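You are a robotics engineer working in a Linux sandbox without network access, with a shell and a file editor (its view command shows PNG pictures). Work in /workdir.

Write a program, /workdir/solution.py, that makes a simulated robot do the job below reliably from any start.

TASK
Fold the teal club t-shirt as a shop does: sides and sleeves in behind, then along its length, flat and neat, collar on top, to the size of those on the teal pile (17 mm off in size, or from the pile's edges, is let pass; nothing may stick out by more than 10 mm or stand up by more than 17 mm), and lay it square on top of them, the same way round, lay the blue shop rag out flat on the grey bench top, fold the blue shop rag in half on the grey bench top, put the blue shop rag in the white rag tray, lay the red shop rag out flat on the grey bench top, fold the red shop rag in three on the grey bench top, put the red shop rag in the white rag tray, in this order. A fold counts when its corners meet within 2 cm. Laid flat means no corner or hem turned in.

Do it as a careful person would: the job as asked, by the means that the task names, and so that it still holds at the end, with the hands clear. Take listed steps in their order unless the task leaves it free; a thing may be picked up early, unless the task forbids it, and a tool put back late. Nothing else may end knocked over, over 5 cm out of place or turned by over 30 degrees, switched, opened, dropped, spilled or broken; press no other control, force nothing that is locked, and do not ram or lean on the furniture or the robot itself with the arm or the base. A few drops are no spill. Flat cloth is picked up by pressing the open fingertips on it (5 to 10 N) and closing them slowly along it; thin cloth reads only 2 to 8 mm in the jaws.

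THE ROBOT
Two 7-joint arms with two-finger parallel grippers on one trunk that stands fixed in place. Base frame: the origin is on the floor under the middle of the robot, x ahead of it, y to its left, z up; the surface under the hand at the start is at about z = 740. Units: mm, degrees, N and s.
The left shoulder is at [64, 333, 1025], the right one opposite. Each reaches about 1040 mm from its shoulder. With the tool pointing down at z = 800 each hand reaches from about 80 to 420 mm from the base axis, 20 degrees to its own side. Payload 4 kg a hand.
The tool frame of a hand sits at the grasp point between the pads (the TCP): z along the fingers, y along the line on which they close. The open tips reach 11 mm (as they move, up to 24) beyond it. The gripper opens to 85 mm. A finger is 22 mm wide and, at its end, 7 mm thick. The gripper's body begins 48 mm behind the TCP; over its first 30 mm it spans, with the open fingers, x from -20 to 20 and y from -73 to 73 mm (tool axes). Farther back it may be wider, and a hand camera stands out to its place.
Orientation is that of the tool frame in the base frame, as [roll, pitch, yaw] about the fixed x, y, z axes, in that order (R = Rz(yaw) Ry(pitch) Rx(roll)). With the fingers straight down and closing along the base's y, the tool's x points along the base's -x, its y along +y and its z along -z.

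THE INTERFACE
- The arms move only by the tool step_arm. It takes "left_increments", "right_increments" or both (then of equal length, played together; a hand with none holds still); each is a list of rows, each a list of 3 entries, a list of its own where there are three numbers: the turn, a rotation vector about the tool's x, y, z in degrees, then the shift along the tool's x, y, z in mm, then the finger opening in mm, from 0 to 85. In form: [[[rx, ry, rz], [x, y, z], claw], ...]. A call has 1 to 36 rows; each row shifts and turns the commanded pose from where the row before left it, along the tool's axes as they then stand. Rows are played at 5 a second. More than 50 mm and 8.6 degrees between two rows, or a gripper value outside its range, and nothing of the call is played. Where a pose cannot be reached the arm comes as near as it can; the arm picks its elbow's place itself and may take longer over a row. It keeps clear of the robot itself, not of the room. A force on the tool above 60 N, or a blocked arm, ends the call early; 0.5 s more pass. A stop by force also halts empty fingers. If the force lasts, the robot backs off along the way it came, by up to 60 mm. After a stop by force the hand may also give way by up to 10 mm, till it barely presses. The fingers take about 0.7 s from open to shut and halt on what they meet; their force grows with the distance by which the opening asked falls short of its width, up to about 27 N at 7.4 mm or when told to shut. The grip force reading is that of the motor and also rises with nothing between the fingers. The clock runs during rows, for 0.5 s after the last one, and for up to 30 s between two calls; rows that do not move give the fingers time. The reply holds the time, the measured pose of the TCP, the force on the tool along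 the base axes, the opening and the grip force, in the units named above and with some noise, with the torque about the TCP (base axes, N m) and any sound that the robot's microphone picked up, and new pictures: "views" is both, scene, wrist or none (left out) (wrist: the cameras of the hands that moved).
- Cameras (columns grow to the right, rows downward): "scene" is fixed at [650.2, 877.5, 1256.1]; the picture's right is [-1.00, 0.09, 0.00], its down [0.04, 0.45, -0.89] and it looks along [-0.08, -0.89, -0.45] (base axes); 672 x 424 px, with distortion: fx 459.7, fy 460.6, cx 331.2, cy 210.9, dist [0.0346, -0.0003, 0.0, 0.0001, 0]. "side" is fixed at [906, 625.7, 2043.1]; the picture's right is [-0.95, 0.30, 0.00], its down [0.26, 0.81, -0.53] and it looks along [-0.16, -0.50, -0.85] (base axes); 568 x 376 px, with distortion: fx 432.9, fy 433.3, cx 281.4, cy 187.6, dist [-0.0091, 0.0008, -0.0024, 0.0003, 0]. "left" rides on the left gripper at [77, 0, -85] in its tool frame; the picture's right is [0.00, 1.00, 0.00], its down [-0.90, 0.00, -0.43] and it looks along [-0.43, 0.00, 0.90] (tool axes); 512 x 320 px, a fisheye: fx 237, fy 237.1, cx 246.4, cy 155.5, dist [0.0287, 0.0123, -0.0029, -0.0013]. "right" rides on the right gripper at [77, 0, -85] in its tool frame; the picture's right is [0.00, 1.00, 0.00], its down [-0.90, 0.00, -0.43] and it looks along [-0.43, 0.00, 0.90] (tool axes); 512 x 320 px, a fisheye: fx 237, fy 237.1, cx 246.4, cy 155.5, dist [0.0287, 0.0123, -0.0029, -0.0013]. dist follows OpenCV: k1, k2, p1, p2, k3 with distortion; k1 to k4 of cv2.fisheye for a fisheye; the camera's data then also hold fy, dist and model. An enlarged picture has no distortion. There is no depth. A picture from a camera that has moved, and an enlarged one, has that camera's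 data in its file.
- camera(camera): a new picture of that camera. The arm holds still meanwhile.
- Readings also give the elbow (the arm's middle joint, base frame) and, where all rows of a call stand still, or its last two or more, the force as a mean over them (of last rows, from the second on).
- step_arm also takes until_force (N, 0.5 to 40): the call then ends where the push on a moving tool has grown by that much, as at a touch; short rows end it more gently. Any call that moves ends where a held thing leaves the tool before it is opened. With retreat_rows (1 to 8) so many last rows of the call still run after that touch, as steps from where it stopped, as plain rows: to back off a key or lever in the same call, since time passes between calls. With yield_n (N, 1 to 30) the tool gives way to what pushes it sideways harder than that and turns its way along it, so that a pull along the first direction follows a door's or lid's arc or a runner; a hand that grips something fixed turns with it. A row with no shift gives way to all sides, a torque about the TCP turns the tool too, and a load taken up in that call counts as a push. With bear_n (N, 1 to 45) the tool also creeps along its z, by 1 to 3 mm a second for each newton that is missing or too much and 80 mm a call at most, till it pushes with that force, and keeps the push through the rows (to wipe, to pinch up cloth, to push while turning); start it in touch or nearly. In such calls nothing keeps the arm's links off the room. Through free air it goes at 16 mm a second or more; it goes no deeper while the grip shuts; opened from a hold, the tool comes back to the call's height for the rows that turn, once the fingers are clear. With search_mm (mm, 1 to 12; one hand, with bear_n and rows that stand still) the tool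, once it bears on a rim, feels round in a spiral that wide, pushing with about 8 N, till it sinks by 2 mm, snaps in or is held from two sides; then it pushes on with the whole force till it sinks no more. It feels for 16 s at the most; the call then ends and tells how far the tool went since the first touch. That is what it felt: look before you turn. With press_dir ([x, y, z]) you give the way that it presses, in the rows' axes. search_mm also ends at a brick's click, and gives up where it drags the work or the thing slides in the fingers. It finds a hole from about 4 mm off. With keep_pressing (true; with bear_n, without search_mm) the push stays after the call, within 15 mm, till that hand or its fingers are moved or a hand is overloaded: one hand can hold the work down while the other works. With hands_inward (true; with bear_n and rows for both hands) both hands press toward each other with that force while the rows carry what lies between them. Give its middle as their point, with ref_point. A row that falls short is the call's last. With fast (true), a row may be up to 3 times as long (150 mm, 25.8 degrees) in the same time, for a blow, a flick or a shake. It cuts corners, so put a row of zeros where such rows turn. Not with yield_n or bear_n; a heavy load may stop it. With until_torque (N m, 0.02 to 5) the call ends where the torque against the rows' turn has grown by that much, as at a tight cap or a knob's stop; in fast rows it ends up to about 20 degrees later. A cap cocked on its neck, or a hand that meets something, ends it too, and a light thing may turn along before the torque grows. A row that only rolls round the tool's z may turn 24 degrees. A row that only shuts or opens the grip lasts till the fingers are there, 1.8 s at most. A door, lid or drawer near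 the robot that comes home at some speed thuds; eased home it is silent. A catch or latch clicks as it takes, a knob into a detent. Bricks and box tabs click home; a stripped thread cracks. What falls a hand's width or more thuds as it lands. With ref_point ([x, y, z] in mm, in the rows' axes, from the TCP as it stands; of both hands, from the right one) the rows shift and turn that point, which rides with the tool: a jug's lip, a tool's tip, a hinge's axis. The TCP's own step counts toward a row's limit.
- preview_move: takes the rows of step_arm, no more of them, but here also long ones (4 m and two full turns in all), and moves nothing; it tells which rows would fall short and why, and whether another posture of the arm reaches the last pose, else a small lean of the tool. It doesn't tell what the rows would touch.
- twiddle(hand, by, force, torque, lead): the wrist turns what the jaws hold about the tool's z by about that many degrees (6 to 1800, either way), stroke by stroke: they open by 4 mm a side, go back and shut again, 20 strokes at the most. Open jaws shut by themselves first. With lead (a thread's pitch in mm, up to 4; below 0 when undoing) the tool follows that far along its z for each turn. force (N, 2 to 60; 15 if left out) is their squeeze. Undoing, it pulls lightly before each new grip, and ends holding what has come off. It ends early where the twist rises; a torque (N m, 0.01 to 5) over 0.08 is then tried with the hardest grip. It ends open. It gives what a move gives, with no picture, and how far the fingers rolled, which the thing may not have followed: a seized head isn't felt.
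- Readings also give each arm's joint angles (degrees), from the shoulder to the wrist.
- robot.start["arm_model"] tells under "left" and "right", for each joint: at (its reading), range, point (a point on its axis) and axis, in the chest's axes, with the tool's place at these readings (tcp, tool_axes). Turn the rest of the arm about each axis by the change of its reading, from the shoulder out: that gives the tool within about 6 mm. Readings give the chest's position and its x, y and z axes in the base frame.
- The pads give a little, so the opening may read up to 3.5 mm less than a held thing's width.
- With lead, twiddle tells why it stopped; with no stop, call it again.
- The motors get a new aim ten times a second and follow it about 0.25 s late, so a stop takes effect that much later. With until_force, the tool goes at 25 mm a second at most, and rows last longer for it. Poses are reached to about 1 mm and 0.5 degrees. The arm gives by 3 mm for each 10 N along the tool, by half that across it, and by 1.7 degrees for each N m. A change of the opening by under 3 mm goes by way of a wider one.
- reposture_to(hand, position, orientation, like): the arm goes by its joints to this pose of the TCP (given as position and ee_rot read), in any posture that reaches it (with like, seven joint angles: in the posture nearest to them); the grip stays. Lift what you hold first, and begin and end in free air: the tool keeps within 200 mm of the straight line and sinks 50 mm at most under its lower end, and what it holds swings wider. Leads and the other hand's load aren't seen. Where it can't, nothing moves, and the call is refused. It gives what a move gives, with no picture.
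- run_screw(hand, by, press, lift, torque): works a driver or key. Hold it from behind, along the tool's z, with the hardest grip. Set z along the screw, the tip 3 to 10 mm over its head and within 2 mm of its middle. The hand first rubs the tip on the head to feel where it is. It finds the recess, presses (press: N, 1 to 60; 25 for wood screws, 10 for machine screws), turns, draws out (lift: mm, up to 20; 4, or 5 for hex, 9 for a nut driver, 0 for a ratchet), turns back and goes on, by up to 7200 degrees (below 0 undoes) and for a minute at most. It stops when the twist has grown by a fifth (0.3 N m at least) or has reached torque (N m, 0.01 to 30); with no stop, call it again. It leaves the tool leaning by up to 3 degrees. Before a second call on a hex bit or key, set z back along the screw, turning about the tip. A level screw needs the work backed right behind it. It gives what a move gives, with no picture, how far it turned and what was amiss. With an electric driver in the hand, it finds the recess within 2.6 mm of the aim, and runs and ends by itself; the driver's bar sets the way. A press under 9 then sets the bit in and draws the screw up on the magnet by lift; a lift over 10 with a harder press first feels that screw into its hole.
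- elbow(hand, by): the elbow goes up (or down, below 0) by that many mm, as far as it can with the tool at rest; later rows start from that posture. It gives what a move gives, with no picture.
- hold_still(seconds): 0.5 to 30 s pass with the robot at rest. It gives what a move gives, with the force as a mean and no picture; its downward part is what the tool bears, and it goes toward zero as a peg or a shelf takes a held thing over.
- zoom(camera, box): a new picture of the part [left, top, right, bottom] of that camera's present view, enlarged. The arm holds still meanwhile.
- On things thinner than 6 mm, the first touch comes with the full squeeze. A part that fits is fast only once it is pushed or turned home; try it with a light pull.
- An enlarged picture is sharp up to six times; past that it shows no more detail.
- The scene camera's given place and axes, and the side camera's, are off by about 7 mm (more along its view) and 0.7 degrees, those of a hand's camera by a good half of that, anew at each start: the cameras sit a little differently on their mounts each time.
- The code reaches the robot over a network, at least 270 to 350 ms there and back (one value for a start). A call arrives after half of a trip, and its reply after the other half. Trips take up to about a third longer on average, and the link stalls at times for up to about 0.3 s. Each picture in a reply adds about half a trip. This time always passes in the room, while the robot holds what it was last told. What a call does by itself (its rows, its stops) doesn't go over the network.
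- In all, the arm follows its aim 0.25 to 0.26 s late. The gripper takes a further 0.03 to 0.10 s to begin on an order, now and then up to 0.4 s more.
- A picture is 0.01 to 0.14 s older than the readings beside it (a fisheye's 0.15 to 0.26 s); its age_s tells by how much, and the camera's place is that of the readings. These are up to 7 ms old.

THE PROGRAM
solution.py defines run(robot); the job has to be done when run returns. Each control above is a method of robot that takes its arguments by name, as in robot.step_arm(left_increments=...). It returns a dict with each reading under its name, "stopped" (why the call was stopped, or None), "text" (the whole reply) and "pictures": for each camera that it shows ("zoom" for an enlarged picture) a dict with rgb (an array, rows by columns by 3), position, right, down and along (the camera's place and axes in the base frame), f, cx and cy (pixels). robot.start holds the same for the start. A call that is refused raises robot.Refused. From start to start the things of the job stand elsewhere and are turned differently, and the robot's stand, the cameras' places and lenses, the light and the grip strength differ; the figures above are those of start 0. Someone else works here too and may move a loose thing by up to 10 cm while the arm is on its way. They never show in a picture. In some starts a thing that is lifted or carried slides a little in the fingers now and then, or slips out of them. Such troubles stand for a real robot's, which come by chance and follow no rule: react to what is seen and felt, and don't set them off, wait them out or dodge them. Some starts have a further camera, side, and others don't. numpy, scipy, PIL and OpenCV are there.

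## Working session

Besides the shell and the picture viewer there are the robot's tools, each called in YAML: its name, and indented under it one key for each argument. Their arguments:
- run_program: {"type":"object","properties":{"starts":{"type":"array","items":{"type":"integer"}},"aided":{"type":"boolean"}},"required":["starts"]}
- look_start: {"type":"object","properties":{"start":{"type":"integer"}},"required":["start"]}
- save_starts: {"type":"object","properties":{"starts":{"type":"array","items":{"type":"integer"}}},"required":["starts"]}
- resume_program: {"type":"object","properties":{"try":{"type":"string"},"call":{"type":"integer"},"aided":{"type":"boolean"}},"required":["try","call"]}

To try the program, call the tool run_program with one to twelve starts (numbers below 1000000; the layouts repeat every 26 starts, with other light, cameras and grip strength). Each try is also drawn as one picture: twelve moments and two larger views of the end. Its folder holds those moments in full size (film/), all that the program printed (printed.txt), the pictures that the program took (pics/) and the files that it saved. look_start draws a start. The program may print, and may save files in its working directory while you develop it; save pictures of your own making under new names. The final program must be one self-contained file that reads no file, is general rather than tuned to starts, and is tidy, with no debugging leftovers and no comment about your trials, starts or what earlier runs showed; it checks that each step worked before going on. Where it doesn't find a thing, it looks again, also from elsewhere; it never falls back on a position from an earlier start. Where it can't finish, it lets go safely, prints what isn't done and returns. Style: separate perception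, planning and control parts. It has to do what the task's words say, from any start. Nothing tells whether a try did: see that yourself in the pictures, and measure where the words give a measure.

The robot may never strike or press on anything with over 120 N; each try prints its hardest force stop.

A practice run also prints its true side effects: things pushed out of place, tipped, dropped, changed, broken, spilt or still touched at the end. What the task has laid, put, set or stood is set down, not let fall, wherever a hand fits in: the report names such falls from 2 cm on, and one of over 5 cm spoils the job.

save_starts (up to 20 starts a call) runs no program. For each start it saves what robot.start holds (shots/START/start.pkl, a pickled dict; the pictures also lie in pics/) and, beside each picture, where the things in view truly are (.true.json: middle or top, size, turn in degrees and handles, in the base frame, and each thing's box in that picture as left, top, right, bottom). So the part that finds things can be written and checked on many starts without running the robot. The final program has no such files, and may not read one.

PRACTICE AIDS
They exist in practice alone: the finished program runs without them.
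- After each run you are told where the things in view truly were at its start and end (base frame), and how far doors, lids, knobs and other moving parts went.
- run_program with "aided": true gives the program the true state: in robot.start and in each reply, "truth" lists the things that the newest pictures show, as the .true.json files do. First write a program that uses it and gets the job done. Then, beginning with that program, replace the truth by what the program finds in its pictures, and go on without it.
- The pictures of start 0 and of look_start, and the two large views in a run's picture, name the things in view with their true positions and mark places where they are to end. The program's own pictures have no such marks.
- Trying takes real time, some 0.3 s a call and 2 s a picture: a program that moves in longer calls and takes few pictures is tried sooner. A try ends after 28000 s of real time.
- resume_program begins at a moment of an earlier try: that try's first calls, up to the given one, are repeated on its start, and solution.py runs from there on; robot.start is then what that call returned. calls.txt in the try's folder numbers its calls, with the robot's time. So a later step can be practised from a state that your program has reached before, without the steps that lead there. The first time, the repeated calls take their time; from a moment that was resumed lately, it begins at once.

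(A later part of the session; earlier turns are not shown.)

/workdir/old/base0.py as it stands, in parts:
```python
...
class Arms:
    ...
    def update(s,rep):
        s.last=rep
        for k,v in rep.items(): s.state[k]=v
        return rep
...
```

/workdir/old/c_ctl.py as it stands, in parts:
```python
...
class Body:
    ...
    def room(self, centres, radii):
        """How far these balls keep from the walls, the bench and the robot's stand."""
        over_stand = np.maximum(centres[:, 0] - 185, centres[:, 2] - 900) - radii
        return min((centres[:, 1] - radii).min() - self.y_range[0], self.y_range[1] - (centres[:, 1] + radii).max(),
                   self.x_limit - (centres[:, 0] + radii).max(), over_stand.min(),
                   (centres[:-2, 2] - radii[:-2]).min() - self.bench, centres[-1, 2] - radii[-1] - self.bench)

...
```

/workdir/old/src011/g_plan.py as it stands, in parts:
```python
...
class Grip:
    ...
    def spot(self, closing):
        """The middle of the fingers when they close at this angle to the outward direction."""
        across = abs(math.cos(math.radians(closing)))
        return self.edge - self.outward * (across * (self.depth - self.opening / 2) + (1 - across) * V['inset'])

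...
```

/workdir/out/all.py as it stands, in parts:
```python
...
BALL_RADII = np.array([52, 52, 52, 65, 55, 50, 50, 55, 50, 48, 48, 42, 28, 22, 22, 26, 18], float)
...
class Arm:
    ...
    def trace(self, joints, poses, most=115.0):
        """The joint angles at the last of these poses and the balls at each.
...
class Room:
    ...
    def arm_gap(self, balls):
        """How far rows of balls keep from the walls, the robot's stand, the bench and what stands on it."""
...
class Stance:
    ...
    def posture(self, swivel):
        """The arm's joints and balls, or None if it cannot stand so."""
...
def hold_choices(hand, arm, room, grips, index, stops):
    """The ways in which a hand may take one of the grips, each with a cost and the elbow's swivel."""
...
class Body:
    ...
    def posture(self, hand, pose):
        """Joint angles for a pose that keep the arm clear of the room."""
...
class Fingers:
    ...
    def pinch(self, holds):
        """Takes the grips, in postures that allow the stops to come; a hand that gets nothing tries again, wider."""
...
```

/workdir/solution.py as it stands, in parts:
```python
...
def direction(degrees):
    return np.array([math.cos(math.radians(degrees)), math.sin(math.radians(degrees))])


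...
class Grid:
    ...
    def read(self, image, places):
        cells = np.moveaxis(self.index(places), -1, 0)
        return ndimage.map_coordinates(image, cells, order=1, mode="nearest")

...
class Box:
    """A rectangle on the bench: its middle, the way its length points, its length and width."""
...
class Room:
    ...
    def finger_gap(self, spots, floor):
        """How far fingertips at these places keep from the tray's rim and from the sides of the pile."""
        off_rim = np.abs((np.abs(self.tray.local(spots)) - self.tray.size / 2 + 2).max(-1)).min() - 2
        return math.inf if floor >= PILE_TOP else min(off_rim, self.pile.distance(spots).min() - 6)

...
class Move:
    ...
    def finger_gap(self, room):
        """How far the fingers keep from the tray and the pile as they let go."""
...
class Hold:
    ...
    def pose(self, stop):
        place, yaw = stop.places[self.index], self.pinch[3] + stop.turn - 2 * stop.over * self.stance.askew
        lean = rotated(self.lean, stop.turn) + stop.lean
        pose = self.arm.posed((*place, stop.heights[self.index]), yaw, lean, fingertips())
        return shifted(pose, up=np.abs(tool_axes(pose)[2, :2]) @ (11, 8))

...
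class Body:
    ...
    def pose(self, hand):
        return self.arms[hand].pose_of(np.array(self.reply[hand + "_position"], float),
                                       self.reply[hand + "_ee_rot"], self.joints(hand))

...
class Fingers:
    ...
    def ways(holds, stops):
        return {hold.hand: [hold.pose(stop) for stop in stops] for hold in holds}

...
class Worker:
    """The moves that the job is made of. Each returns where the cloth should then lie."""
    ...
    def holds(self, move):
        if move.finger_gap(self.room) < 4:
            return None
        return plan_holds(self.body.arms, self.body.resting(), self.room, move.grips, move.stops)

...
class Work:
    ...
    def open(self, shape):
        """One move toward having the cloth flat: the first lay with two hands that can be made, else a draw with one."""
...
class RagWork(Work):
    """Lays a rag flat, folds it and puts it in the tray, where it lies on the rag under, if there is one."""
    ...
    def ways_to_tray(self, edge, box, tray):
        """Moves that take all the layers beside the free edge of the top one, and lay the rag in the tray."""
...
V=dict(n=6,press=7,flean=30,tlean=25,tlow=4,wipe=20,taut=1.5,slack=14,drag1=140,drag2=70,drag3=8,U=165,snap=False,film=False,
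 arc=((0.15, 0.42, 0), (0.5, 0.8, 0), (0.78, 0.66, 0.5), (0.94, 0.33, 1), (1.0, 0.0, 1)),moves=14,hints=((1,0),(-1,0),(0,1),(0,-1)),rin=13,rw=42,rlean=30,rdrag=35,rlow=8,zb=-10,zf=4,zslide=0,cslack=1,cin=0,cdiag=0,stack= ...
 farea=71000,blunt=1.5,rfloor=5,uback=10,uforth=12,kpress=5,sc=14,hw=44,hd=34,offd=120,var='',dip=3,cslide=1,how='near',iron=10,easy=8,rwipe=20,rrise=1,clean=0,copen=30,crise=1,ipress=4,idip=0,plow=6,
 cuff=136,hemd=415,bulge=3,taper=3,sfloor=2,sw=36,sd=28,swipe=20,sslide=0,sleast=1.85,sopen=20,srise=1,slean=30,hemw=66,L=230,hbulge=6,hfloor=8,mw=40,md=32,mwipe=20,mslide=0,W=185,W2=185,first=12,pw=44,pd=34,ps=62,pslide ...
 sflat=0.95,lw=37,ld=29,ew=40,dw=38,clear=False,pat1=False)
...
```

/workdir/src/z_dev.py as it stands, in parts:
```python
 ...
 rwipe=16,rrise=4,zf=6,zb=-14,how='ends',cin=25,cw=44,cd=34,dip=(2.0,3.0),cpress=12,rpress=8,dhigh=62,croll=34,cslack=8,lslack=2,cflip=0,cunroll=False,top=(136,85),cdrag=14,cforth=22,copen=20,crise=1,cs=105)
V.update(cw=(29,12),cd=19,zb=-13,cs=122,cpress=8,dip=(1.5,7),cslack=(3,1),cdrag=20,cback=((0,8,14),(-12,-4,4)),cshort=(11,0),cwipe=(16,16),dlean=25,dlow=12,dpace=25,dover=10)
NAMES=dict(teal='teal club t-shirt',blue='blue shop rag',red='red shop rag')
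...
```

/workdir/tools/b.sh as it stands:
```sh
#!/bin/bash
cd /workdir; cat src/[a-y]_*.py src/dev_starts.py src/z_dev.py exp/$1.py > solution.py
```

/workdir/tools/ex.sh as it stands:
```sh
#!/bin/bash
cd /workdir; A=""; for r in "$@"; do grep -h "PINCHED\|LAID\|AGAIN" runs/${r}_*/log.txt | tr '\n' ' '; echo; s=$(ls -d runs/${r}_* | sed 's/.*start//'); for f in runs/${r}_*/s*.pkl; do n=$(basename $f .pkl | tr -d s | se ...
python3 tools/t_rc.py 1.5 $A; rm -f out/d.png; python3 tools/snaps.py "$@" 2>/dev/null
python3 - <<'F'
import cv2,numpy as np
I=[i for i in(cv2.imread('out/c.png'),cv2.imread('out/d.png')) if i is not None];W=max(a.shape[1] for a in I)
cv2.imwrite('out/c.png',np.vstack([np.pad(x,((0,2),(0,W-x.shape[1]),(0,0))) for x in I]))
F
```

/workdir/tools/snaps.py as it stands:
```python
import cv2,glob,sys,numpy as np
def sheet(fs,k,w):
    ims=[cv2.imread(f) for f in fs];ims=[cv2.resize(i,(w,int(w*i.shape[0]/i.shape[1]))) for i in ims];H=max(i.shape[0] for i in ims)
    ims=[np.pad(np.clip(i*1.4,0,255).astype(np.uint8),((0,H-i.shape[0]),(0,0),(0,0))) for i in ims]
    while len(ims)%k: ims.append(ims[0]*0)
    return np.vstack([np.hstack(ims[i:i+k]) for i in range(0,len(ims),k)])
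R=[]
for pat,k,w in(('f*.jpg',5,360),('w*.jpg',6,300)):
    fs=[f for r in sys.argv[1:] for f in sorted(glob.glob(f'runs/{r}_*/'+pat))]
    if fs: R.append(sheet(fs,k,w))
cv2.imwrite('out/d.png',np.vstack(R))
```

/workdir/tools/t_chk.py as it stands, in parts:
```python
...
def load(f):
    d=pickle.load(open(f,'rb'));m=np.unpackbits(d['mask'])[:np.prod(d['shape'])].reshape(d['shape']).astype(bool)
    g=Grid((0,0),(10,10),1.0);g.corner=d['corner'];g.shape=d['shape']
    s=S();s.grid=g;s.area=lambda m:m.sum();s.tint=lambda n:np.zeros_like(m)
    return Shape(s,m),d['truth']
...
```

```bash
cd /workdir; cat src/b_kin.py; cat src/i_eyes.py
```

```text
# ======================================================================================
# Kinematics
# ======================================================================================
# A pose is [x, y, z, yaw, lean_x, lean_y]: the TCP's place, the turn about the fingers
# (not wrapped, so that it also tells which way round the wrist goes) and the angle by
# which the fingers lean away from straight down, as a vector along the bench.

FINGERS_DOWN = np.diag([-1.0, 1.0, -1.0])
CAMERA_ON_TOOL = np.array([77.0, 0.0, -85.0])
CAMERA_AXES = np.array([[0.0, 1.0, 0.0], [-0.902, 0.0, -0.432], [-0.432, 0.0, 0.902]])
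HAND_BALLS = np.array([(0, 0, -240), (0, 0, -170), (0, 0, -110), (0, 0, -65), CAMERA_ON_TOOL,
                       (0, 45, -55), (0, -45, -55), (0, 0, -15), (0, 0, 22)], float)
BALL_RADII = np.array([52, 52, 52, 65, 55, 50, 50, 55, 50, 48, 48, 42, 28, 22, 22, 26, 18], float)
ROW_TURN = 7.9


def turn_matrix(axis, radians):
    x, y, z = axis
    c, s = math.cos(radians), math.sin(radians)
    k = 1 - c
    return np.array([[c + x * x * k, x * y * k - z * s, x * z * k + y * s],
                     [y * x * k + z * s, c + y * y * k, y * z * k - x * s],
                     [z * x * k - y * s, z * y * k + x * s, c + z * z * k]])


def lean_matrix(lean):
    size = math.hypot(lean[0], lean[1])
    if size < 1e-6:
        return np.eye(3)
    return turn_matrix((lean[1] / size, -lean[0] / size, 0.0), math.radians(size))


def tool_axes(pose):
    return lean_matrix(pose[4:6]) @ turn_matrix((0, 0, 1), math.radians(pose[3])) @ FINGERS_DOWN


def tool_at(place, yaw, lean=(0.0, 0.0), point=(0.0, 0.0, 0.0)):
    """The pose that puts a point of the tool at a place."""
    pose = np.array([*place, yaw, *lean], float)
    pose[:3] -= tool_axes(pose) @ point
    return pose


def shifted(pose, xy=(0.0, 0.0), up=0.0):
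    return pose + (*xy, up, 0.0, 0.0, 0.0)


def turn_vector(matrix):
    axis = 0.5 * np.array([matrix[2, 1] - matrix[1, 2], matrix[0, 2] - matrix[2, 0],
                           matrix[1, 0] - matrix[0, 1]])
    sine = length(axis)
    return axis if sine < 1e-9 else axis * math.atan2(sine, (np.trace(matrix) - 1) / 2) / sine


def fingertips(opening=0.0):
    """The point between the fingertips; they swing on arcs, so it depends on the opening."""
    return np.array([0.0, 0.0, 24.0 - 57.0 + math.sqrt(57.0 ** 2 - (opening / 2 - 5.0) ** 2)])


class Arm:
    """The joints of one arm."""

    def __init__(self, model, chest):
        self.at = np.array(model["at"], float)
        self.low, self.high = np.array(model["range"], float).T
        self.points = np.array(model["point"], float) + chest
        self.axes = np.array([unit(a) for a in model["axis"]])
        self.tcp = np.array(model["tcp"], float) + chest
        self.tool = Rotation.from_matrix(np.array(model["tool_axes"], float).T).as_matrix()
        self.shoulder = np.array([*self.points[0, :2], self.points[1, 2]])
        self.upper = length(self.points[3] - self.shoulder)
        self.fore = length(self.points[5] - self.points[3])
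        self.hand = length(self.tcp - self.points[5])
        self.roll_sense = np.sign(self.axes[6] @ self.tool[:, 2])
        self.base_sense = np.sign(self.axes[0, 2])

    def forward(self, joints):
        """The tool's place and axes, and each joint's point and axis."""
        turn, shift = np.eye(3), np.zeros(3)
        points, axes = np.empty((7, 3)), np.empty((7, 3))
        for i in range(7):
            points[i] = turn @ self.points[i] + shift
            axes[i] = turn @ self.axes[i]
            turn = turn @ turn_matrix(self.axes[i], math.radians(joints[i] - self.at[i]))
            shift = points[i] - turn @ self.points[i]
        return turn @ self.tcp + shift, turn @ self.tool, points, axes

    def solve(self, joints, pose, rounds=8, like=None):
        """The nearest joint angles for a pose, or None. With like, they are drawn toward these."""
        goal = tool_axes(pose)
        joints = np.array(joints, float)
        for done in range(rounds):
            tcp, tool, points, axes = self.forward(joints)
            miss = np.concatenate([(pose[:3] - tcp) / 1000, 0.3 * turn_vector(goal @ tool.T)])
            drawing = like is not None and done < rounds - 6
            if length(miss) < 7e-4 and not drawing:
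                return joints
            lever = tcp - points
            swing = axes[:, [1, 2, 0]] * lever[:, [2, 0, 1]] - axes[:, [2, 0, 1]] * lever[:, [1, 2, 0]]
            jacobian = np.vstack([swing.T / 1000, 0.3 * axes.T])
            wish = 0.4 * np.radians(like - joints) if drawing else np.zeros(7)
            free = np.ones(7)
            for _ in range(3):
                used = jacobian * free
                step = wish * free + used.T @ np.linalg.solve(
                    used @ used.T + 2e-5 * np.eye(6), miss - used @ wish)
                stuck = ((joints >= self.high - 2) & (step > 0)) | ((joints <= self.low + 2) & (step < 0))
                if not stuck.any():
                    break
                free[stuck] = 0
            step = np.degrees(step)
            joints = np.clip(joints + step * min(1.0, 15 / max(np.abs(step).max(), 1e-9)),
                             self.low + 2, self.high - 2)
        return None

    def upright(self, pose):
        """The arm's bearing and its three bends for a pose, with the elbow straight up."""
        fingers = tool_axes(pose)[:, 2]
        wrist = pose[:3] - self.hand * fingers - self.shoulder
        out, span = math.hypot(wrist[0], wrist[1]), length(wrist)
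        reach = min(span, self.upper + self.fore - 1)
        at_shoulder = math.acos(np.clip((self.upper ** 2 + reach ** 2 - self.fore ** 2) / (2 * self.upper * reach), -1, 1))
        at_elbow = math.acos(np.clip((reach ** 2 - self.upper ** 2 - self.fore ** 2) / (2 * self.upper * self.fore), -1, 1))
        dip = math.atan2(out, wrist[2]) - at_shoulder
        forearm = np.array([*(math.sin(dip + at_elbow) * unit(wrist[:2])), math.cos(dip + at_elbow)])
        bend = math.acos(np.clip(forearm @ fingers, -1, 1))
        return heading(wrist), math.degrees(dip), math.degrees(at_elbow), math.degrees(bend), span

    def natural(self, pose, swivel=0.0):
        """Joint angles for a pose with the elbow up (or swung aside by about swivel), or None."""
        bearing, dip, elbow, bend, _ = self.upright(pose)
        roll = self.roll_sense * (180 + bearing - pose[3])
        like = np.array([self.base_sense * bearing + swivel / 2, max(dip, 10), swivel, elbow, -swivel / 2, bend, roll])
        joints = self.solve(np.clip(like, self.low + 5, self.high - 5), pose, rounds=22, like=like)
        return joints if joints is not None and abs(joints[6] - roll) < 150 else None

    def at_ease(self, pose):
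        """Whether a pose leaves the joints some play."""
        _, _, _, bend, span = self.upright(pose)
        x, y, _ = pose[:3] - self.hand * tool_axes(pose)[:, 2]
        across = -y * np.sign(self.shoulder[1])
        return bend < 104 and 262 < span < self.upper + self.fore - 25 and (across < -60 or x > 200 + 0.35 * np.clip(across, 0, 180))

    def posed(self, place, yaw, lean=(0.0, 0.0), point=(0.0, 0.0, 0.0)):
        """The pose that puts a point of the tool at a place, leaning as nearly so as the arm allows."""
        outward = unit(np.asarray(place[:2]) - self.shoulder[:2])
        for more in sorted(range(-45, 91, 3), key=abs):
            pose = tool_at(place, yaw, np.add(lean, more * outward), point)
            if self.at_ease(pose):
                break
        return pose

    def mid_yaw(self, xy):
        """The yaw at which the last joint stands in the middle of its range."""
        return 180 + heading(np.asarray(xy[:2]) - self.shoulder[:2])

    def yaws(self, xy, yaw, period=180.0):
        """Of the yaws that are alike, those that the last joint allows; the easiest first."""
        middle = self.mid_yaw(xy)
        nearest = wrap(yaw - middle, period)
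        return [middle + off for off in (nearest, nearest - math.copysign(period, nearest)) if abs(off) < 160]

    def pose_of(self, place, angles, joints):
        axes = Rotation.from_euler("xyz", angles, degrees=True).as_matrix()
        fingers = axes[:, 2]
        lean = math.degrees(math.acos(np.clip(-fingers[2], -1, 1))) * unit(fingers[:2])
        yaw = heading((lean_matrix(lean).T @ axes @ FINGERS_DOWN)[:, 0])
        expected = self.mid_yaw(place - self.hand * fingers) - self.roll_sense * joints[6]
        return tool_at(place, expected + wrap(yaw - expected), lean)

    def balls(self, joints):
        """The centres of balls that cover the arm; the last one is at the fingertips."""
        tcp, tool, points, _ = self.forward(joints)
        upper = self.shoulder + np.outer((0.3, 0.55, 0.8), points[3] - self.shoulder)
        fore = points[3] + np.outer((0, 0.25, 0.5, 0.75, 1), points[5] - points[3])
        return np.vstack([upper, fore, tcp + HAND_BALLS @ tool.T])

    def trace(self, joints, poses, most=115.0):
        """The joint angles at the last of these poses and the balls at each.

        None if a pose is out of reach, or if the shoulder would twist by more than most.
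        """
        balls = []
        for pose in poses:
            joints = self.solve(joints, pose)
            if joints is None or np.abs(joints[[0, 2]]).max() > most:
                return None
            balls.append(self.balls(joints))
        return joints, np.array(balls)

    def sweep(self, first, last):
        """The balls on the way from one posture to another by the joints."""
        return np.array([self.balls(joints) for joints in np.linspace(first, last, 12)])


def in_step(starts, ways, pace):
    """Cuts the ways of one or both hands into rows that keep step with each other."""
    rows = {h: [] for h in ways}
    last = dict(starts)
    for i, step in enumerate(np.broadcast_to(pace, len(next(iter(ways.values()))))):
        changes = {h: ways[h][i] - last[h] for h in ways}
        count = max(math.ceil(max(length(c[:3]) / step, length(c[3:]) / ROW_TURN, 1) - 1e-6) for c in changes.values())
        for h in ways:
            rows[h] += [last[h] + changes[h] * k / count for k in range(1, count + 1)]
            last[h] = ways[h][i]
    return rows


def arms_apart(first, second):
    """The least gap between two arms, or just their hands, along their rows of balls."""
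    gaps = np.linalg.norm(first[..., :, None, :] - second[..., None, :, :], axis=-1)
    radii = BALL_RADII[-first.shape[-2]:]
    return (gaps - radii[:, None] - radii).min() - 14


class Eyes:
    """Takes the hands' cameras to where they are needed and keeps the room up to date."""

    WHOLE = Grid((170, -760), (1010, 860), 3.0)
    SEARCH = [Box(centre, (1, 0), (380, 520)).outline()
              for centre in itertools.product((430, 760), (0, 400, -350))]

    def __init__(self, body):
        self.body, self.room = body, body.room
        self.mounts, self.colours, self.sample = {}, {}, None

    def view(self, hand, picture):
        return View(picture, self.mounts[hand], self.colours[hand])

    def survey(self):
        """Looks over the bench, calibrates the cameras and finds everything."""
        body, room, shots = self.body, self.room, []
        for x, ys, height, turn in ((480, (460, -330), 540, 0), (620, (290, -290), 480, 80), (660, (200, -200), 270, -50)):
            yaws = {h: 180 - turn * SIDE[h] for h in HANDS}
            body.travel({h: body.arms[h].posed((x, y, BENCH + height), yaws[h], -10 * direction(yaws[h]), CAMERA_ON_TOOL)
                         for h, y in zip(HANDS, ys)}, dict.fromkeys(HANDS, 85))
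            shots += [(h, body.picture(h)) for h in HANDS]
            room.right = bench_end(Sight(self.WHOLE, BENCH, [View(shots[1][1], bench_colour=bench_colour(View(shots[1][1])))]), -1) + 15
        self.mounts = calibrate(shots)
        self.colours = {h: bench_colour(View(picture)) for h, picture in shots[2:4]}
        views = [self.view(*shot) for shot in shots]
        self.sample = views[0]
        room.left = bench_end(Sight(self.WHOLE, BENCH, views[:1]), 1)
        room.right = bench_end(Sight(self.WHOLE, BENCH, views[1:2]), -1)
        self.note_pile(views[0])
        self.note_tray(views[1])
        if not room.pile:
            self.search("pile", self.note_pile)
        if not room.tray:
            self.search("tray", self.note_tray)
        sight = Sight(self.WHOLE, BENCH + 3, views[:4])
        for cloth in CLOTHS:
            mask = self.patch(sight, cloth)
            if mask is not None:
                room.cloths[cloth] = Shape(sight, mask)

    def glance(self, outline):
        """A view of as much of an outline as can be seen at once, and the hand that has it."""
        for hand, pose in camera_poses(self.body.arms, self.sample, outline)[:6]:
            try:
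                self.body.travel({hand: pose}, dict.fromkeys(HANDS, 85))
            except Trouble:
                continue
            return hand, self.view(hand, self.body.picture(hand))
        raise Trouble("no camera can be brought there")

    def closer(self, hand, view, outline, z):
        """An enlarged view of an outline."""
        spots = view.project(outline, z)
        size = np.array(view.rgb.shape[1::-1]) - 1
        box = [*np.clip(spots.min(0) - 10, 0, size - 40), *np.clip(spots.max(0) + 10, 40, size)]
        return self.view(hand, self.body.enlarged(hand, box))

    def search(self, name, note, first=()):
        for outline in [*first, *self.SEARCH]:
            hand, view = self.glance(outline)
            if note(view):
                return hand, view
        raise Lost(f"the {name} is not to be found")

    def note_pile(self, view):
        known = self.room.pile
        found = find_pile(Sight(self.WHOLE, PILE_TOP, [view]), known.centre if known else None)
        if found and view.sees(found.outline(5), PILE_TOP).all() and np.abs(found.size - PILE_SIZE).max() < 22:
            self.room.pile = found
            return True
        return False

    def note_tray(self, view):
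        wall = view.meet(view.rays((400.0, self.room.right), BENCH), TRAY_RIM)[1]
        found = find_tray(Sight(self.WHOLE, TRAY_RIM, [view]), wall)
        if found and view.sees(found.outline(), TRAY_RIM).sum() >= 3:
            self.room.tray = found
            return True
        return False

    def pile(self):
        hand, view = self.search("pile", self.note_pile, [self.room.pile.outline(50)] * 2)
        box = self.room.pile
        close = self.closer(hand, view, box.outline(20), PILE_TOP)
        self.room.pile = find_pile(Sight(Grid.around(box.outline(), 40, 1.0), PILE_TOP, [view, close])) or box
        return self.room.pile

    def tray(self):
        self.search("tray", self.note_tray, [self.room.tray.outline(30)] * 2)
        return self.room.tray

    def patch(self, sight, cloth, with_pile=False):
        places = sight.grid.places()
        without = (places[..., 1] > self.room.left + 60) | (places[..., 1] < self.room.right - 30)
        if cloth == "teal" and not with_pile:
            without |= sight.taken_by(self.room.pile, PILE_TOP)
        found = sight.cloths(cloth, 4000, without)
        return found[0] if found else None

    def look(self, cloth, expected=None, z=BENCH + 3, with_pile=False):
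        """The shape of a cloth, from as many views as it takes to see all of it."""
        if expected is None and cloth in self.room.cloths:
            expected = self.room.cloths[cloth].rim
        areas = list(self.SEARCH) if expected is None else [Box.around(expected, (1, 0)).outline(25), *self.SEARCH]
        views, outline = [], None
        for _ in range(len(areas) + 2):
            if outline is None and not areas:
                break
            hand, view = self.glance(areas.pop(0) if outline is None else outline)
            views.append(view)
            sight = Sight(self.WHOLE, z, views)
            mask = self.patch(sight, cloth, with_pile)
            if mask is None:
                continue
            cut, points = sight.cut_off(mask), sight.grid.points(mask)
            if len(cut) and len(views) < 4:
                outline = Box.around(cut, (1, 0)).outline(70)
                continue
            views.append(self.closer(hand, view, points, z))
            sight = Sight(Grid.around(points, 70, 1.0), z, views)
            mask = self.patch(sight, cloth, with_pile)
            if mask is not None:
                self.room.cloths[cloth] = Shape(sight, mask)
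                hook('look', cloth, self.room.cloths[cloth], views)
                return self.room.cloths[cloth]
        raise Lost(f"the {CLOTHS[cloth]} is not to be found")
```

```bash
cd /workdir; cat > tools/t_slide.py <<'F'
import sys,os,pickle,numpy as np,time
os.makedirs('/workdir/out/tmp',exist_ok=True);os.chdir('/workdir/out/tmp')
G={};exec(open('/workdir/solution.py').read(),G);globals().update({k:v for k,v in G.items() if k not in('os','D')})
L=pickle.load(open('/workdir/out/layouts.pkl','rb'))
PILES={0:(369,433,-77),1:(505,532,-82),3:(452,399,-98),5:(407,396,-95),7:(379,468,-62),8:(465,477,-90),9:(390,484,-85),11:(406,486,-119),14:(421,488,-90),15:(498,536,-94),16:(464,480,-77),19:(406,483,-107)}
class R:
    class Refused(Exception): pass
def worker(S):
    r=R();r.start=pickle.load(open(f'/workdir/shots/{S}/start.pkl','rb'));J=Worker(r);T=L[S];off=T['grey bench top_top']['top'][1]+10
    p=PILES.get(S,(430,410+off,-90));t=T['white rag tray'];J.room.pile=Box(p[:2],direction(p[2]+90),(217,179));J.room.tray=Box(t['centre'][:2],direction(t['yaw']),(330,200));J.room.right,J.room.left=-620+off,600+off
    return J,t
if __name__=='__main__':
  V.update(eval(sys.argv[1]));n=int(sys.argv[2])
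  for S in map(int,sys.argv[3:] or range(26)):
    J,t=worker(S);W=RagWork(J,'red',n,1e9);t0=time.time();o=[]
    for m in W.ways_to_tray(as_planned,Box(np.array([580.,60]),direction(180 if n==3 else 0),(99 if n==3 else 138,277)),J.room.tray):
        if m.ways[0][0]>0: continue
        h=J.holds(m);o.append('%.0f %s'%(h[0].cost,[x.pose(m.stops[-1])[4:].round().tolist() for x in h]) if h else '- gap %.0f'%m.finger_gap(J.room))
    print(S,t['centre'][:2],t['yaw'],*o,'%.1fs'%(time.time()-t0),sep=' | ')
F
timeout 500 python3 tools/t_slide.py "dict()" 3
```

```text
0 | [341.0, -432.0] | -89.0 | - gap 23 | - gap 28 | - gap 28 | 3.7s
1 | [335.0, -296.0] | -86.0 | - gap 22 | - gap 28 | - gap 28 | 3.4s
2 | [324.0, -340.0] | -93.0 | - gap 22 | - gap 28 | - gap 28 | 3.7s
3 | [334.0, -434.0] | -95.0 | - gap 22 | - gap 28 | - gap 28 | 3.9s
4 | [316.0, -294.0] | -92.0 | - gap 22 | - gap 28 | - gap 28 | 3.8s
5 | [321.0, -431.0] | -89.0 | - gap 22 | - gap 28 | - gap 28 | 3.8s
6 | [337.0, -314.0] | -95.0 | - gap 22 | - gap 28 | - gap 28 | 3.8s
7 | [320.0, -361.0] | -90.0 | - gap 22 | - gap 28 | - gap 28 | 4.0s
8 | [328.0, -214.0] | 87.0 | - gap 22 | - gap 28 | - gap 28 | 3.7s
9 | [327.0, -319.0] | -90.0 | - gap 22 | - gap 28 | - gap 28 | 3.7s
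10 | [331.0, -306.0] | -84.0 | - gap 22 | - gap 28 | - gap 28 | 3.8s
11 | [333.0, -304.0] | -87.0 | - gap 22 | - gap 28 | - gap 28 | 3.8s
12 | [340.0, -391.0] | -94.0 | 67 [[13.0, 7.0], [8.0, 2.0]] | 66 [[15.0, 5.0], [9.0, -1.0]] | 58 [[15.0, 5.0], [10.0, 12.0]] | 1.9s
13 | [335.0, -355.0] | 86.0 | - gap 22 | - gap 28 | - gap 28 | 4.0s
14 | [413.0, -166.0] | 15.0 | - gap 22 | - gap 28 | - gap 28 | 0.0s
15 | [343.0, -280.0] | -90.0 | - gap 22 | - gap 28 | 37 [[2.0, 6.0], [10.0, 29.0]] | 3.0s
16 | [334.0, -330.0] | -84.0 | - gap 22 | - gap 28 | - gap 28 | 3.7s
17 | [313.0, -314.0] | -93.0 | - gap 22 | - gap 28 | - gap 28 | 3.8s
18 | [341.0, -325.0] | -89.0 | - gap 23 | - gap 28 | - gap 28 | 3.8s
19 | [340.0, -200.0] | -91.0 | - gap 23 | - gap 28 | - gap 28 | 3.8s
20 | [334.0, -432.0] | -85.0 | - gap 22 | - gap 28 | - gap 28 | 3.8s
21 | [334.0, -313.0] | -88.0 | - gap 22 | - gap 28 | - gap 28 | 3.9s
22 | [314.0, -374.0] | -91.0 | - gap 22 | - gap 28 | - gap 28 | 4.0s
23 | [322.0, -311.0] | -87.0 | - gap 22 | - gap 28 | - gap 28 | 3.9s
24 | [331.0, -308.0] | -84.0 | - gap 22 | - gap 28 | - gap 28 | 3.8s
25 | [331.0, -310.0] | -81.0 | - gap 22 | - gap 28 | - gap 28 | 3.8s
```

```bash
cd /workdir; cat > tools/t_why.py <<'F'
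exec(open('/workdir/tools/t_slide.py').read().split("if __name__")[0])
V.update(eval(sys.argv[1]));J,t=worker(int(sys.argv[2]));W=RagWork(J,'red',3,1e9)
m=[m for m in W.ways_to_tray(as_planned,Box(np.array([580.,60]),direction(180),(99,277)),J.room.tray) if m.ways[0][0]<0][0]
for i,g in enumerate(m.grips):
    h='left' if g.spot[1]>60 else 'right';arm=J.body.arms[h]
    for c,hold,sw in hold_choices(h,arm,J.room,m.grips,i,m.stops)[:2]:
        q=hold.stance.posture(sw);print(h,c,sw,hold.pinch.round(),q is not None)
        if q is None: continue
        q=q[0];last=hold.pinch
        for p in hold.way:
            tr=arm.trace(q,np.linspace(last,p,6));last=p
            if tr is None: print('   unreachable',p.round());break
            q=tr[0];B=tr[1];rm=J.room;x,y,z=np.moveaxis(B,-1,0);st=(np.maximum(x-185,z-900)-BALL_RADII)
            print('  ',p.round(),q.round(),'gap %.0f'%rm.arm_gap(B),'stand %.0f'%st.min(),st.min(0).argmin())
F
python3 tools/t_why.py "dict()" 9
```

```text
right 6.519381432665426 0 [531. -62. 772. 270.   7.  -0.] True
   [547. -62. 784. 270.   7.  -0.] [32. 46.  3. 90.  2. 38. 58.] gap 17 stand 160 0
   [534. -62. 776. 270.   0.   0.] [29. 49.  0. 85. -0. 47. 61.] gap 21 stand 156 0
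   [ 472. -441.  777.  270.   25.    0.] [-27.  36.  -7. 134.  23. -14.  89.] gap -3 stand 102 7
   [ 435. -441.  803.  270.   25.    0.] [-32.  30. -10. 139.  25. -13.  89.] gap -3 stand 98 8
   [ 394. -442.  803.  270.   19.    2.] [-42.  28. -18. 139.  30.  -3.  87.] gap -23 stand 80 8
   [ 308. -444.  796.  270.    9.    7.] [-64.  31. -36. 140.  32.  13.  92.] gap -81 stand 48 14
   [ 285. -445.  778.  270.    3.   11.] [-66.  36. -36. 138.  32.  18.  94.] gap -111 stand 30 14
right 7.365491002428541 0 [531. -62. 772.  90.   7.  -0.] True
   [547. -62. 784.  90.   7.  -0.] [  32.   46.    3.   90.    2.   38. -122.] gap 17 stand 160 0
   [534. -62. 776.  90.   0.   0.] [  29.   49.    0.   85.   -0.   47. -119.] gap 21 stand 156 0
   [ 472. -441.  777.   90.   25.    0.] [-27.  36.  -7. 134.  23. -14. -91.] gap -38 stand 102 7
   [ 435. -441.  803.   90.   25.    0.] [-32.  30. -10. 139.  25. -13. -91.] gap -38 stand 98 8
   [ 394. -442.  803.   90.   19.    2.] [-42.  28. -18. 139.  30.  -3. -93.] gap -41 stand 80 8
   [ 308. -444.  796.   90.    9.    7.] [-64.  31. -36. 140.  32.  13. -88.] gap -81 stand 48 13
   [ 285. -445.  778.   90.    3.   11.] [-66.  36. -36. 138.  32.  18. -86.] gap -111 stand 30 13
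left 0.0 0 [531. 182. 772.  90.   7.  -0.] True
   [547. 182. 784.  90.   7.  -0.] [ 19.  42.   2. 101.   1.  31.  71.] gap 17 stand 167 0
   [534. 182. 776.  90.   0.   0.] [17. 44.  0. 95. -0. 40. 73.] gap 21 stand 163 0
   [ 472. -197.  777.   90.   25.    0.] [73. 58. 23. 73.  4. 39. 24.] gap 12 stand 103 7
   [ 435. -197.  803.   90.   25.    0.] [78. 54. 24. 76.  5. 41. 22.] gap 1 stand 99 8
   [ 393. -198.  803.   90.   23.    3.] [81. 54. 24. 76.  4. 45. 20.] gap 9 stand 73 8
   unreachable [ 297. -179.  778.   90.   64.  -81.]
left 7.5 0 [531. 176. 774.  90.   7.  15.] True
   [547. 176. 786.  90.   7.  15.] [36. 46. 13. 94. 11. 42. 56.] gap 18 stand 160 0
   [534. 182. 776.  90.   0.   0.] [17. 44. -1. 95.  1. 40. 72.] gap 21 stand 161 0
   [ 472. -197.  777.   90.   25.    0.] [73. 58. 22. 73.  5. 39. 24.] gap 12 stand 103 7
   [ 435. -197.  803.   90.   25.    0.] [77. 54. 23. 76.  6. 41. 21.] gap 1 stand 99 8
   [ 393. -198.  803.   90.   23.    3.] [81. 54. 24. 76.  5. 45. 19.] gap 9 stand 73 8
   unreachable [ 297. -179.  778.   90.   64.  -81.]
```

```bash
cd /workdir; (timeout 280 python3 tools/t_slide.py "dict(cback=((0,),(22,32)),dlean=0)" 3 > out/a.txt &  timeout 280 python3 tools/t_slide.py "dict(cback=((0,),(22,32)),dlean=20)" 3 > out/b.txt; wait); cat out/a.txt out/b.txt
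```

```text
0 | [341.0, -432.0] | -89.0 | - gap 28 | - gap 28 | 2.4s
1 | [335.0, -296.0] | -86.0 | 11 [[0.0, 0.0], [0.0, 0.0]] | 11 [[0.0, 0.0], [0.0, 0.0]] | 0.2s
2 | [324.0, -340.0] | -93.0 | - gap 28 | - gap 28 | 2.2s
3 | [334.0, -434.0] | -95.0 | - gap 28 | - gap 28 | 2.5s
4 | [316.0, -294.0] | -92.0 | 10 [[0.0, 0.0], [0.0, 0.0]] | 10 [[0.0, 0.0], [0.0, 0.0]] | 0.1s
5 | [321.0, -431.0] | -89.0 | - gap 28 | 26 [[0.0, 0.0], [0.0, 0.0]] | 1.3s
6 | [337.0, -314.0] | -95.0 | 14 [[0.0, 0.0], [0.0, 0.0]] | 14 [[0.0, 0.0], [0.0, 0.0]] | 0.1s
7 | [320.0, -361.0] | -90.0 | 18 [[0.0, 0.0], [0.0, 0.0]] | 18 [[0.0, 0.0], [0.0, 0.0]] | 0.2s
8 | [328.0, -214.0] | 87.0 | 2 [[0.0, 0.0], [0.0, 0.0]] | 2 [[0.0, 0.0], [0.0, 0.0]] | 0.2s
9 | [327.0, -319.0] | -90.0 | 14 [[0.0, 0.0], [0.0, 0.0]] | 13 [[0.0, 0.0], [0.0, 0.0]] | 0.2s
10 | [331.0, -306.0] | -84.0 | 12 [[0.0, 0.0], [0.0, 0.0]] | 11 [[0.0, 0.0], [0.0, 0.0]] | 0.2s
11 | [333.0, -304.0] | -87.0 | 12 [[0.0, 0.0], [0.0, 0.0]] | 12 [[0.0, 0.0], [0.0, 0.0]] | 0.2s
12 | [340.0, -391.0] | -94.0 | 23 [[0.0, 0.0], [0.0, 0.0]] | 23 [[0.0, 0.0], [0.0, 0.0]] | 0.2s
13 | [335.0, -355.0] | 86.0 | 19 [[0.0, 0.0], [0.0, 0.0]] | 18 [[0.0, 0.0], [0.0, 0.0]] | 0.1s
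14 | [413.0, -166.0] | 15.0 | - gap 28 | - gap 28 | 0.0s
15 | [343.0, -280.0] | -90.0 | 10 [[0.0, 0.0], [0.0, 0.0]] | 10 [[0.0, 0.0], [0.0, 0.0]] | 0.2s
16 | [334.0, -330.0] | -84.0 | 14 [[0.0, 0.0], [0.0, 0.0]] | 14 [[0.0, 0.0], [0.0, 0.0]] | 0.2s
17 | [313.0, -314.0] | -93.0 | 13 [[0.0, 0.0], [0.0, 0.0]] | 13 [[0.0, 0.0], [0.0, 0.0]] | 0.2s
18 | [341.0, -325.0] | -89.0 | 15 [[0.0, 0.0], [0.0, 0.0]] | 15 [[0.0, 0.0], [0.0, 0.0]] | 0.2s
19 | [340.0, -200.0] | -91.0 | 1 [[0.0, 0.0], [0.0, 0.0]] | 1 [[0.0, 0.0], [0.0, 0.0]] | 0.1s
20 | [334.0, -432.0] | -85.0 | - gap 28 | - gap 28 | 2.3s
21 | [334.0, -313.0] | -88.0 | 13 [[0.0, 0.0], [0.0, 0.0]] | 13 [[0.0, 0.0], [0.0, 0.0]] | 0.2s
22 | [314.0, -374.0] | -91.0 | 20 [[0.0, 0.0], [0.0, 0.0]] | 20 [[0.0, 0.0], [0.0, 0.0]] | 0.2s
23 | [322.0, -311.0] | -87.0 | 12 [[0.0, 0.0], [0.0, 0.0]] | 12 [[0.0, 0.0], [0.0, 0.0]] | 0.2s
24 | [331.0, -308.0] | -84.0 | 12 [[0.0, 0.0], [0.0, 0.0]] | 12 [[0.0, 0.0], [0.0, 0.0]] | 0.2s
25 | [331.0, -310.0] | -81.0 | 12 [[0.0, 0.0], [0.0, 0.0]] | 12 [[0.0, 0.0], [0.0, 0.0]] | 0.2s
0 | [341.0, -432.0] | -89.0 | - gap 28 | - gap 28 | 2.5s
1 | [335.0, -296.0] | -86.0 | 60 [[9.0, 5.0], [9.0, 23.0]] | 60 [[8.0, 5.0], [11.0, 17.0]] | 2.0s
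2 | [324.0, -340.0] | -93.0 | - gap 28 | - gap 28 | 2.4s
3 | [334.0, -434.0] | -95.0 | - gap 28 | - gap 28 | 2.5s
4 | [316.0, -294.0] | -92.0 | 52 [[3.0, 5.0], [8.0, 23.0]] | 45 [[3.0, 5.0], [10.0, 18.0]] | 1.3s
5 | [321.0, -431.0] | -89.0 | - gap 28 | - gap 28 | 2.5s
6 | [337.0, -314.0] | -95.0 | - gap 28 | - gap 28 | 2.3s
7 | [320.0, -361.0] | -90.0 | - gap 28 | - gap 28 | 2.4s
8 | [328.0, -214.0] | 87.0 | 2 [[-1.0, -1.0], [12.0, 12.0]] | 2 [[-1.0, -1.0], [17.0, 4.0]] | 0.2s
9 | [327.0, -319.0] | -90.0 | - gap 28 | - gap 28 | 2.3s
10 | [331.0, -306.0] | -84.0 | - gap 28 | - gap 28 | 2.3s
11 | [333.0, -304.0] | -87.0 | - gap 28 | - gap 28 | 2.2s
12 | [340.0, -391.0] | -94.0 | 23 [[15.0, 2.0], [14.0, 12.0]] | 23 [[15.0, 2.0], [15.0, 9.0]] | 0.2s
13 | [335.0, -355.0] | 86.0 | 68 [[9.0, 4.0], [12.0, 15.0]] | 68 [[12.0, 3.0], [15.0, 9.0]] | 2.1s
14 | [413.0, -166.0] | 15.0 | - gap 28 | - gap 28 | 0.0s
15 | [343.0, -280.0] | -90.0 | 37 [[5.0, 4.0], [13.0, 13.0]] | 37 [[5.0, 4.0], [14.0, 10.0]] | 0.6s
16 | [334.0, -330.0] | -84.0 | - gap 28 | - gap 28 | 2.3s
17 | [313.0, -314.0] | -93.0 | - gap 28 | - gap 28 | 2.3s
18 | [341.0, -325.0] | -89.0 | - gap 28 | - gap 28 | 2.2s
19 | [340.0, -200.0] | -91.0 | 1 [[2.0, -1.0], [17.0, 5.0]] | 1 [[2.0, -1.0], [20.0, -0.0]] | 0.1s
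20 | [334.0, -432.0] | -85.0 | - gap 28 | - gap 28 | 2.2s
21 | [334.0, -313.0] | -88.0 | - gap 28 | - gap 28 | 2.2s
22 | [314.0, -374.0] | -91.0 | - gap 28 | - gap 28 | 2.3s
23 | [322.0, -311.0] | -87.0 | - gap 28 | - gap 28 | 2.2s
24 | [331.0, -308.0] | -84.0 | - gap 28 | - gap 28 | 2.2s
25 | [331.0, -310.0] | -81.0 | - gap 28 | - gap 28 | 2.2s
```

```bash
cd /workdir; python3 -c "
import pickle;print(pickle.load(open('out/survey_s8.pkl','rb'))['lr'])"; grep -n "def bench_end" -A16 src/*.py; sed -i 's/-620+off,600+off/-628+off,608+off/' tools/t_slide.py; python3 tools/t_why.py "dict(cback=((0,),(22,32)),dlean=0)" 3 | head -20;  python3 tools/t_slide.py "dict(cback=((0,),(22,32)),dlean=0)" 3 0 2 3 5 20; python3 tools/t_slide.py "dict(cback=((0,),(22,32)),dlean=0,cs=108)" 3 0 2 3 5 20
```

```text
(np.float64(710.0), np.float64(-529.0))
src/e_see.py:109:def bench_end(sight, side):
src/e_see.py-110-    """The first edge, going out to one side, that runs straight along the whole bench."""
src/e_see.py-111-    grid = sight.grid
src/e_see.py-112-    places = grid.places()
src/e_see.py-113-    things = sight.tint("teal") | sight.tint("blue") | sight.tint("red") | (sight.merit == 0)
src/e_see.py-114-    band = (places[..., 0] > 220) & ~ndimage.binary_dilation(things, iterations=6)
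src/e_see.py-115-    steps = ndimage.gaussian_filter(sight.colours, (2, 1, 0), (0, 1, 0)) * (1, 4, 4)
src/e_see.py-116-    columns = np.flatnonzero((band.sum(0) * grid.cell > 150) & (side * places[0, :, 1] > 400))[::-side]
src/e_see.py-117-    strength = np.array([length(np.median(steps[band[:, c], c], axis=0)) for c in columns])
src/e_see.py-118-    first = np.flatnonzero(strength > 0.35 * strength.max())[0]
src/e_see.py-119-    return places[0, columns[first + strength[first:first + 3].argmax()], 1]
src/e_see.py-120-
src/e_see.py-121-
src/e_see.py-122-def find_pile(sight, near=None):
src/e_see.py-123-    """The top shirt of the pile, its axis pointing to the collar; None if it isn't in view."""
src/e_see.py-124-    pink = sight.tint("pink")
src/e_see.py-125-    best, found = 0.0, None
right 7.3634989813711655 0 [531. -62. 772.  90.   7.  -0.] True
   [547. -62. 784.  90.   7.  -0.] [  32.   46.    3.   90.    2.   38. -122.] gap 17 stand 160 0
   [534. -62. 776.  90.   0.   0.] [  29.   49.    0.   85.   -0.   46. -119.] gap 21 stand 156 0
   [ 478. -569.  776.   85.    0.    0.] [-33.  43.  -4.  99.   5.  38. -69.] gap -58 stand 156 0
   [ 441. -566.  802.   85.    0.    0.] [-35.  38.  -5. 105.   5.  38. -67.] gap -58 stand 165 0
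   [ 398. -562.  802.   85.    0.    0.] [-38.  34.  -5. 112.   5.  34. -65.] gap -54 stand 146 13
   [ 342. -557.  794.   85.    0.    0.] [-43.  32.  -5. 122.   6.  27. -62.] gap -51 stand 90 13
   [ 317. -555.  776.   85.    0.    0.] [-45.  33.  -4. 126.   7.  21. -60.] gap -46 stand 65 13
right 9.058366376117533 0 [531. -62. 772. 270.   7.  -0.] True
   [547. -62. 784. 270.   7.  -0.] [32. 46.  3. 90.  2. 38. 58.] gap 17 stand 160 0
   [534. -62. 776. 270.   0.   0.] [29. 49.  0. 85. -0. 46. 61.] gap 21 stand 156 0
   [ 478. -569.  776.  265.    0.    0.] [-33.  43.  -4.  99.   5.  38. 111.] gap -8 stand 156 0
   [ 441. -566.  802.  265.    0.    0.] [-35.  38.  -5. 105.   5.  38. 113.] gap -8 stand 165 0
   [ 398. -562.  802.  265.    0.    0.] [-38.  34.  -5. 112.   5.  34. 115.] gap -5 stand 146 14
   [ 342. -557.  794.  265.    0.    0.] [-43.  32.  -5. 121.   6.  27. 118.] gap -1 stand 90 14
   [ 317. -555.  776.  265.    0.    0.] [-45.  33.  -4. 126.   7.  21. 120.] gap 4 stand 65 14
left 0.0 0 [531. 182. 772.  90.   7.  -0.] True
   [547. 182. 784.  90.   7.  -0.] [ 19.  42.   2. 101.   1.  31.  71.] gap 17 stand 167 0
   [534. 182. 776.  90.   0.   0.] [17. 44.  0. 95. -0. 40. 73.] gap 21 stand 163 0
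   [ 496. -321.  778.   85.    8.  -12.] [57. 72.  3. 33. -4. 60. 40.] gap 21 stand 113 0
0 | [341.0, -432.0] | -89.0 | 27 [[0.0, 0.0], [0.0, 0.0]] | 27 [[0.0, 0.0], [0.0, 0.0]] | 0.2s
2 | [324.0, -340.0] | -93.0 | - gap 28 | - gap 28 | 2.1s
3 | [334.0, -434.0] | -95.0 | - gap 28 | - gap 28 | 2.4s
5 | [321.0, -431.0] | -89.0 | 26 [[0.0, 0.0], [0.0, 0.0]] | 26 [[0.0, 0.0], [0.0, 0.0]] | 0.2s
20 | [334.0, -432.0] | -85.0 | 26 [[0.0, 0.0], [0.0, 0.0]] | 26 [[0.0, 0.0], [0.0, 0.0]] | 0.1s
0 | [341.0, -432.0] | -89.0 | 43 [[0.0, 0.0], [0.0, -16.0]] | 43 [[0.0, 0.0], [0.0, -16.0]] | 0.3s
2 | [324.0, -340.0] | -93.0 | 32 [[0.0, 0.0], [0.0, 0.0]] | 32 [[0.0, 0.0], [0.0, 0.0]] | 0.2s
3 | [334.0, -434.0] | -95.0 | 44 [[0.0, 0.0], [-1.0, -16.0]] | 43 [[0.0, 0.0], [1.0, -3.0]] | 0.3s
5 | [321.0, -431.0] | -89.0 | 42 [[0.0, 0.0], [0.0, -16.0]] | 42 [[0.0, 0.0], [0.0, -16.0]] | 0.3s
20 | [334.0, -432.0] | -85.0 | 42 [[0.0, 0.0], [1.0, -16.0]] | 42 [[0.0, 0.0], [1.0, -16.0]] | 0.3s
```

```bash
cd /workdir; sed -i 's/cback=((0,8,14),(-12,-4,4))/cback=((0,8,14),(22,30))/; s/dlean=25/dlean=0/' src/z_dev.py
cat > exp/spec.txt <<'F'
dict(n=3,reps=1,snap=2,tray=1)
dict(n=3,reps=1,snap=2,tray=1,dip=(1.5,5),cw=(29,20),cs=114)
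F
echo 0 > exp/count; tools/b.sh e26
```

```text
(no output)
```

resume_program:
  try: "026_start8"
  call: 72
  aided: true

```text
start 8: the program ran to its end; ended at 237 s after 21 calls; force stops 0; side effects: none; picture: runs/061_start8/film.png
truly, at the start (base frame, mm): teal club t-shirt middle [430.0, 137.0, 772.0], its own corners (two of the hem, then the upper outer ends) [[428.0, 216.0, 741.0], [434.0, 144.0, 741.0], [330.0, 91.0, 741.0], [509.0, 189.0, 741.0]], the middle of its top edge [405.0, 54.0, 745.0], 21% lying open; blue shop rag middle [636.0, 497.0, 765.0], its own corners [[679.0, 426.0, 741.0], [665.0, 538.0, 741.0], [529.0, 528.0, 786.0], [575.0, 391.0, 750.0]], 27% lying open; grey bench top top [610.0, 90.0, 740.0], turned -90.0 degrees; white rag tray top [328.0, -214.0, 744.0], turned 87.0 degrees; red shop rag middle [587.0, -344.0, 761.0], its own corners [[575.0, -344.0, 741.0], [520.0, -306.0, 761.0], [517.0, -348.0, 768.0], [706.0, -402.0, 752.0]], 22% lying open; white rag tray middle [328.0, -214.0, 754.0], turned 87.0 degrees
truly, at the end (base frame, mm): teal club t-shirt middle [817.0, 67.0, 754.0], its own corners (two of the hem, then the upper outer ends) [[801.0, 102.0, 748.0], [759.0, -142.0, 742.0], [823.0, -85.0, 757.0], [853.0, 268.0, 741.0]], the middle of its top edge [896.0, 40.0, 742.0], 40% lying open; blue shop rag middle [604.0, 138.0, 743.0], its own corners [[623.0, 276.0, 741.0], [555.0, 267.0, 746.0], [585.0, 0.0, 744.0], [659.0, 8.0, 741.0]], 38% lying open; grey bench top top [610.0, 90.0, 740.0], turned -90.0 degrees; white rag tray top [328.0, -214.0, 744.0], turned 87.0 degrees; red shop rag middle [587.0, -344.0, 761.0], its own corners [[575.0, -344.0, 741.0], [520.0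, -306.0, 761.0], [517.0, -348.0, 768.0], [706.0, -402.0, 752.0]], 22% lying open; folded club t-shirt middle [465.0, 477.0, 771.0], turned -90.0 degrees; folded club t-shirt middle [476.0, 479.0, 750.0], turned -93.0 degrees; white rag tray middle [328.0, -214.0, 754.0], turned 87.0 degrees
{'n': 3, 'reps': 1, 'snap': 2, 'tray': 1}
fold [11.7  6.2 10.5  7.9] [ 98.  277.1] 212.8
TROUBLE the fingers are empty
```

resume_program:
  try: "026_start8"
  call: 72
  aided: true

```text
start 8: the program ran to its end; ended at 237 s after 21 calls; force stops 0; side effects: none; picture: runs/062_start8/film.png
truly, at the start (base frame, mm): teal club t-shirt middle [430.0, 137.0, 772.0], its own corners (two of the hem, then the upper outer ends) [[428.0, 216.0, 741.0], [434.0, 144.0, 741.0], [330.0, 91.0, 741.0], [509.0, 189.0, 741.0]], the middle of its top edge [405.0, 54.0, 745.0], 21% lying open; blue shop rag middle [636.0, 497.0, 765.0], its own corners [[679.0, 426.0, 741.0], [665.0, 538.0, 741.0], [529.0, 528.0, 786.0], [575.0, 391.0, 750.0]], 27% lying open; grey bench top top [610.0, 90.0, 740.0], turned -90.0 degrees; white rag tray top [328.0, -214.0, 744.0], turned 87.0 degrees; red shop rag middle [587.0, -344.0, 761.0], its own corners [[575.0, -344.0, 741.0], [520.0, -306.0, 761.0], [517.0, -348.0, 768.0], [706.0, -402.0, 752.0]], 22% lying open; white rag tray middle [328.0, -214.0, 754.0], turned 87.0 degrees
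truly, at the end (base frame, mm): teal club t-shirt middle [817.0, 67.0, 754.0], its own corners (two of the hem, then the upper outer ends) [[801.0, 102.0, 748.0], [759.0, -142.0, 742.0], [823.0, -85.0, 757.0], [853.0, 268.0, 741.0]], the middle of its top edge [896.0, 40.0, 742.0], 40% lying open; blue shop rag middle [602.0, 135.0, 742.0], its own corners [[628.0, 273.0, 741.0], [560.0, 264.0, 745.0], [585.0, -2.0, 746.0], [650.0, 5.0, 741.0]], 39% lying open; grey bench top top [610.0, 90.0, 740.0], turned -90.0 degrees; white rag tray top [328.0, -214.0, 744.0], turned 87.0 degrees; red shop rag middle [587.0, -344.0, 761.0], its own corners [[575.0, -344.0, 741.0], [520.0, -306.0, 761.0], [517.0, -348.0, 768.0], [706.0, -402.0, 752.0]], 22% lying open; folded club t-shirt middle [465.0, 477.0, 771.0], turned -90.0 degrees; folded club t-shirt middle [476.0, 479.0, 750.0], turned -93.0 degrees; white rag tray middle [328.0, -214.0, 754.0], turned 87.0 degrees; fan racer board middle [670.0, 290.0, 387.0], turned -90.0 degrees
{'n': 3, 'reps': 1, 'snap': 2, 'tray': 1, 'dip': (1.5, 5), 'cw': (29, 20), 'cs': 114}
fold [13.4  8.6 10.9  9.4] [ 98.4 277.1] 212.7
TROUBLE the fingers are empty
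```

```bash
cd /workdir; tools/ex.sh 061 062; grep -h PLAN runs/061_*/log.txt runs/062_*/log.txt
```

```text
PINCHED 2.4 2.4 LAID 3.0 2.4 AGAIN [('left', 0.0)] AGAIN [('right', 0.0)] PINCHED 0.0 6.5 
PINCHED 2.8 2.4 LAID 2.6 2.4 AGAIN [('right', 0.1), ('left', 0.4)] AGAIN [('left', 0.0)] PINCHED 0.2 0.9 
PLAN fold the blue rag #3 r [451.  -7.] [276.   0.   0.] -> [631.  10.] [276. -12.   8.] l [428. 241.] [96.  0.  0.] -> [607. 258.] [ 96. -27.  -3.]
PLAN put #10 r [548.   8.] [275.   7.   1.] -> [ 318. -334.] [267.   0.   0.] l [524. 251.] [95.  7.  1.] -> [324. -90.] [87.  0.  0.]
PLAN fold the blue rag #3 r [451.  -7.] [276.   0.   0.] -> [631.  10.] [276. -12.   8.] l [428. 241.] [96.  0.  0.] -> [607. 258.] [ 96. -27.  -3.]
PLAN put #10 r [547.  15.] [275.   5.   0.] -> [ 317. -326.] [267.   0.   0.] l [525. 242.] [95.  5.  0.] -> [325. -98.] [87.  0.  0.]
```

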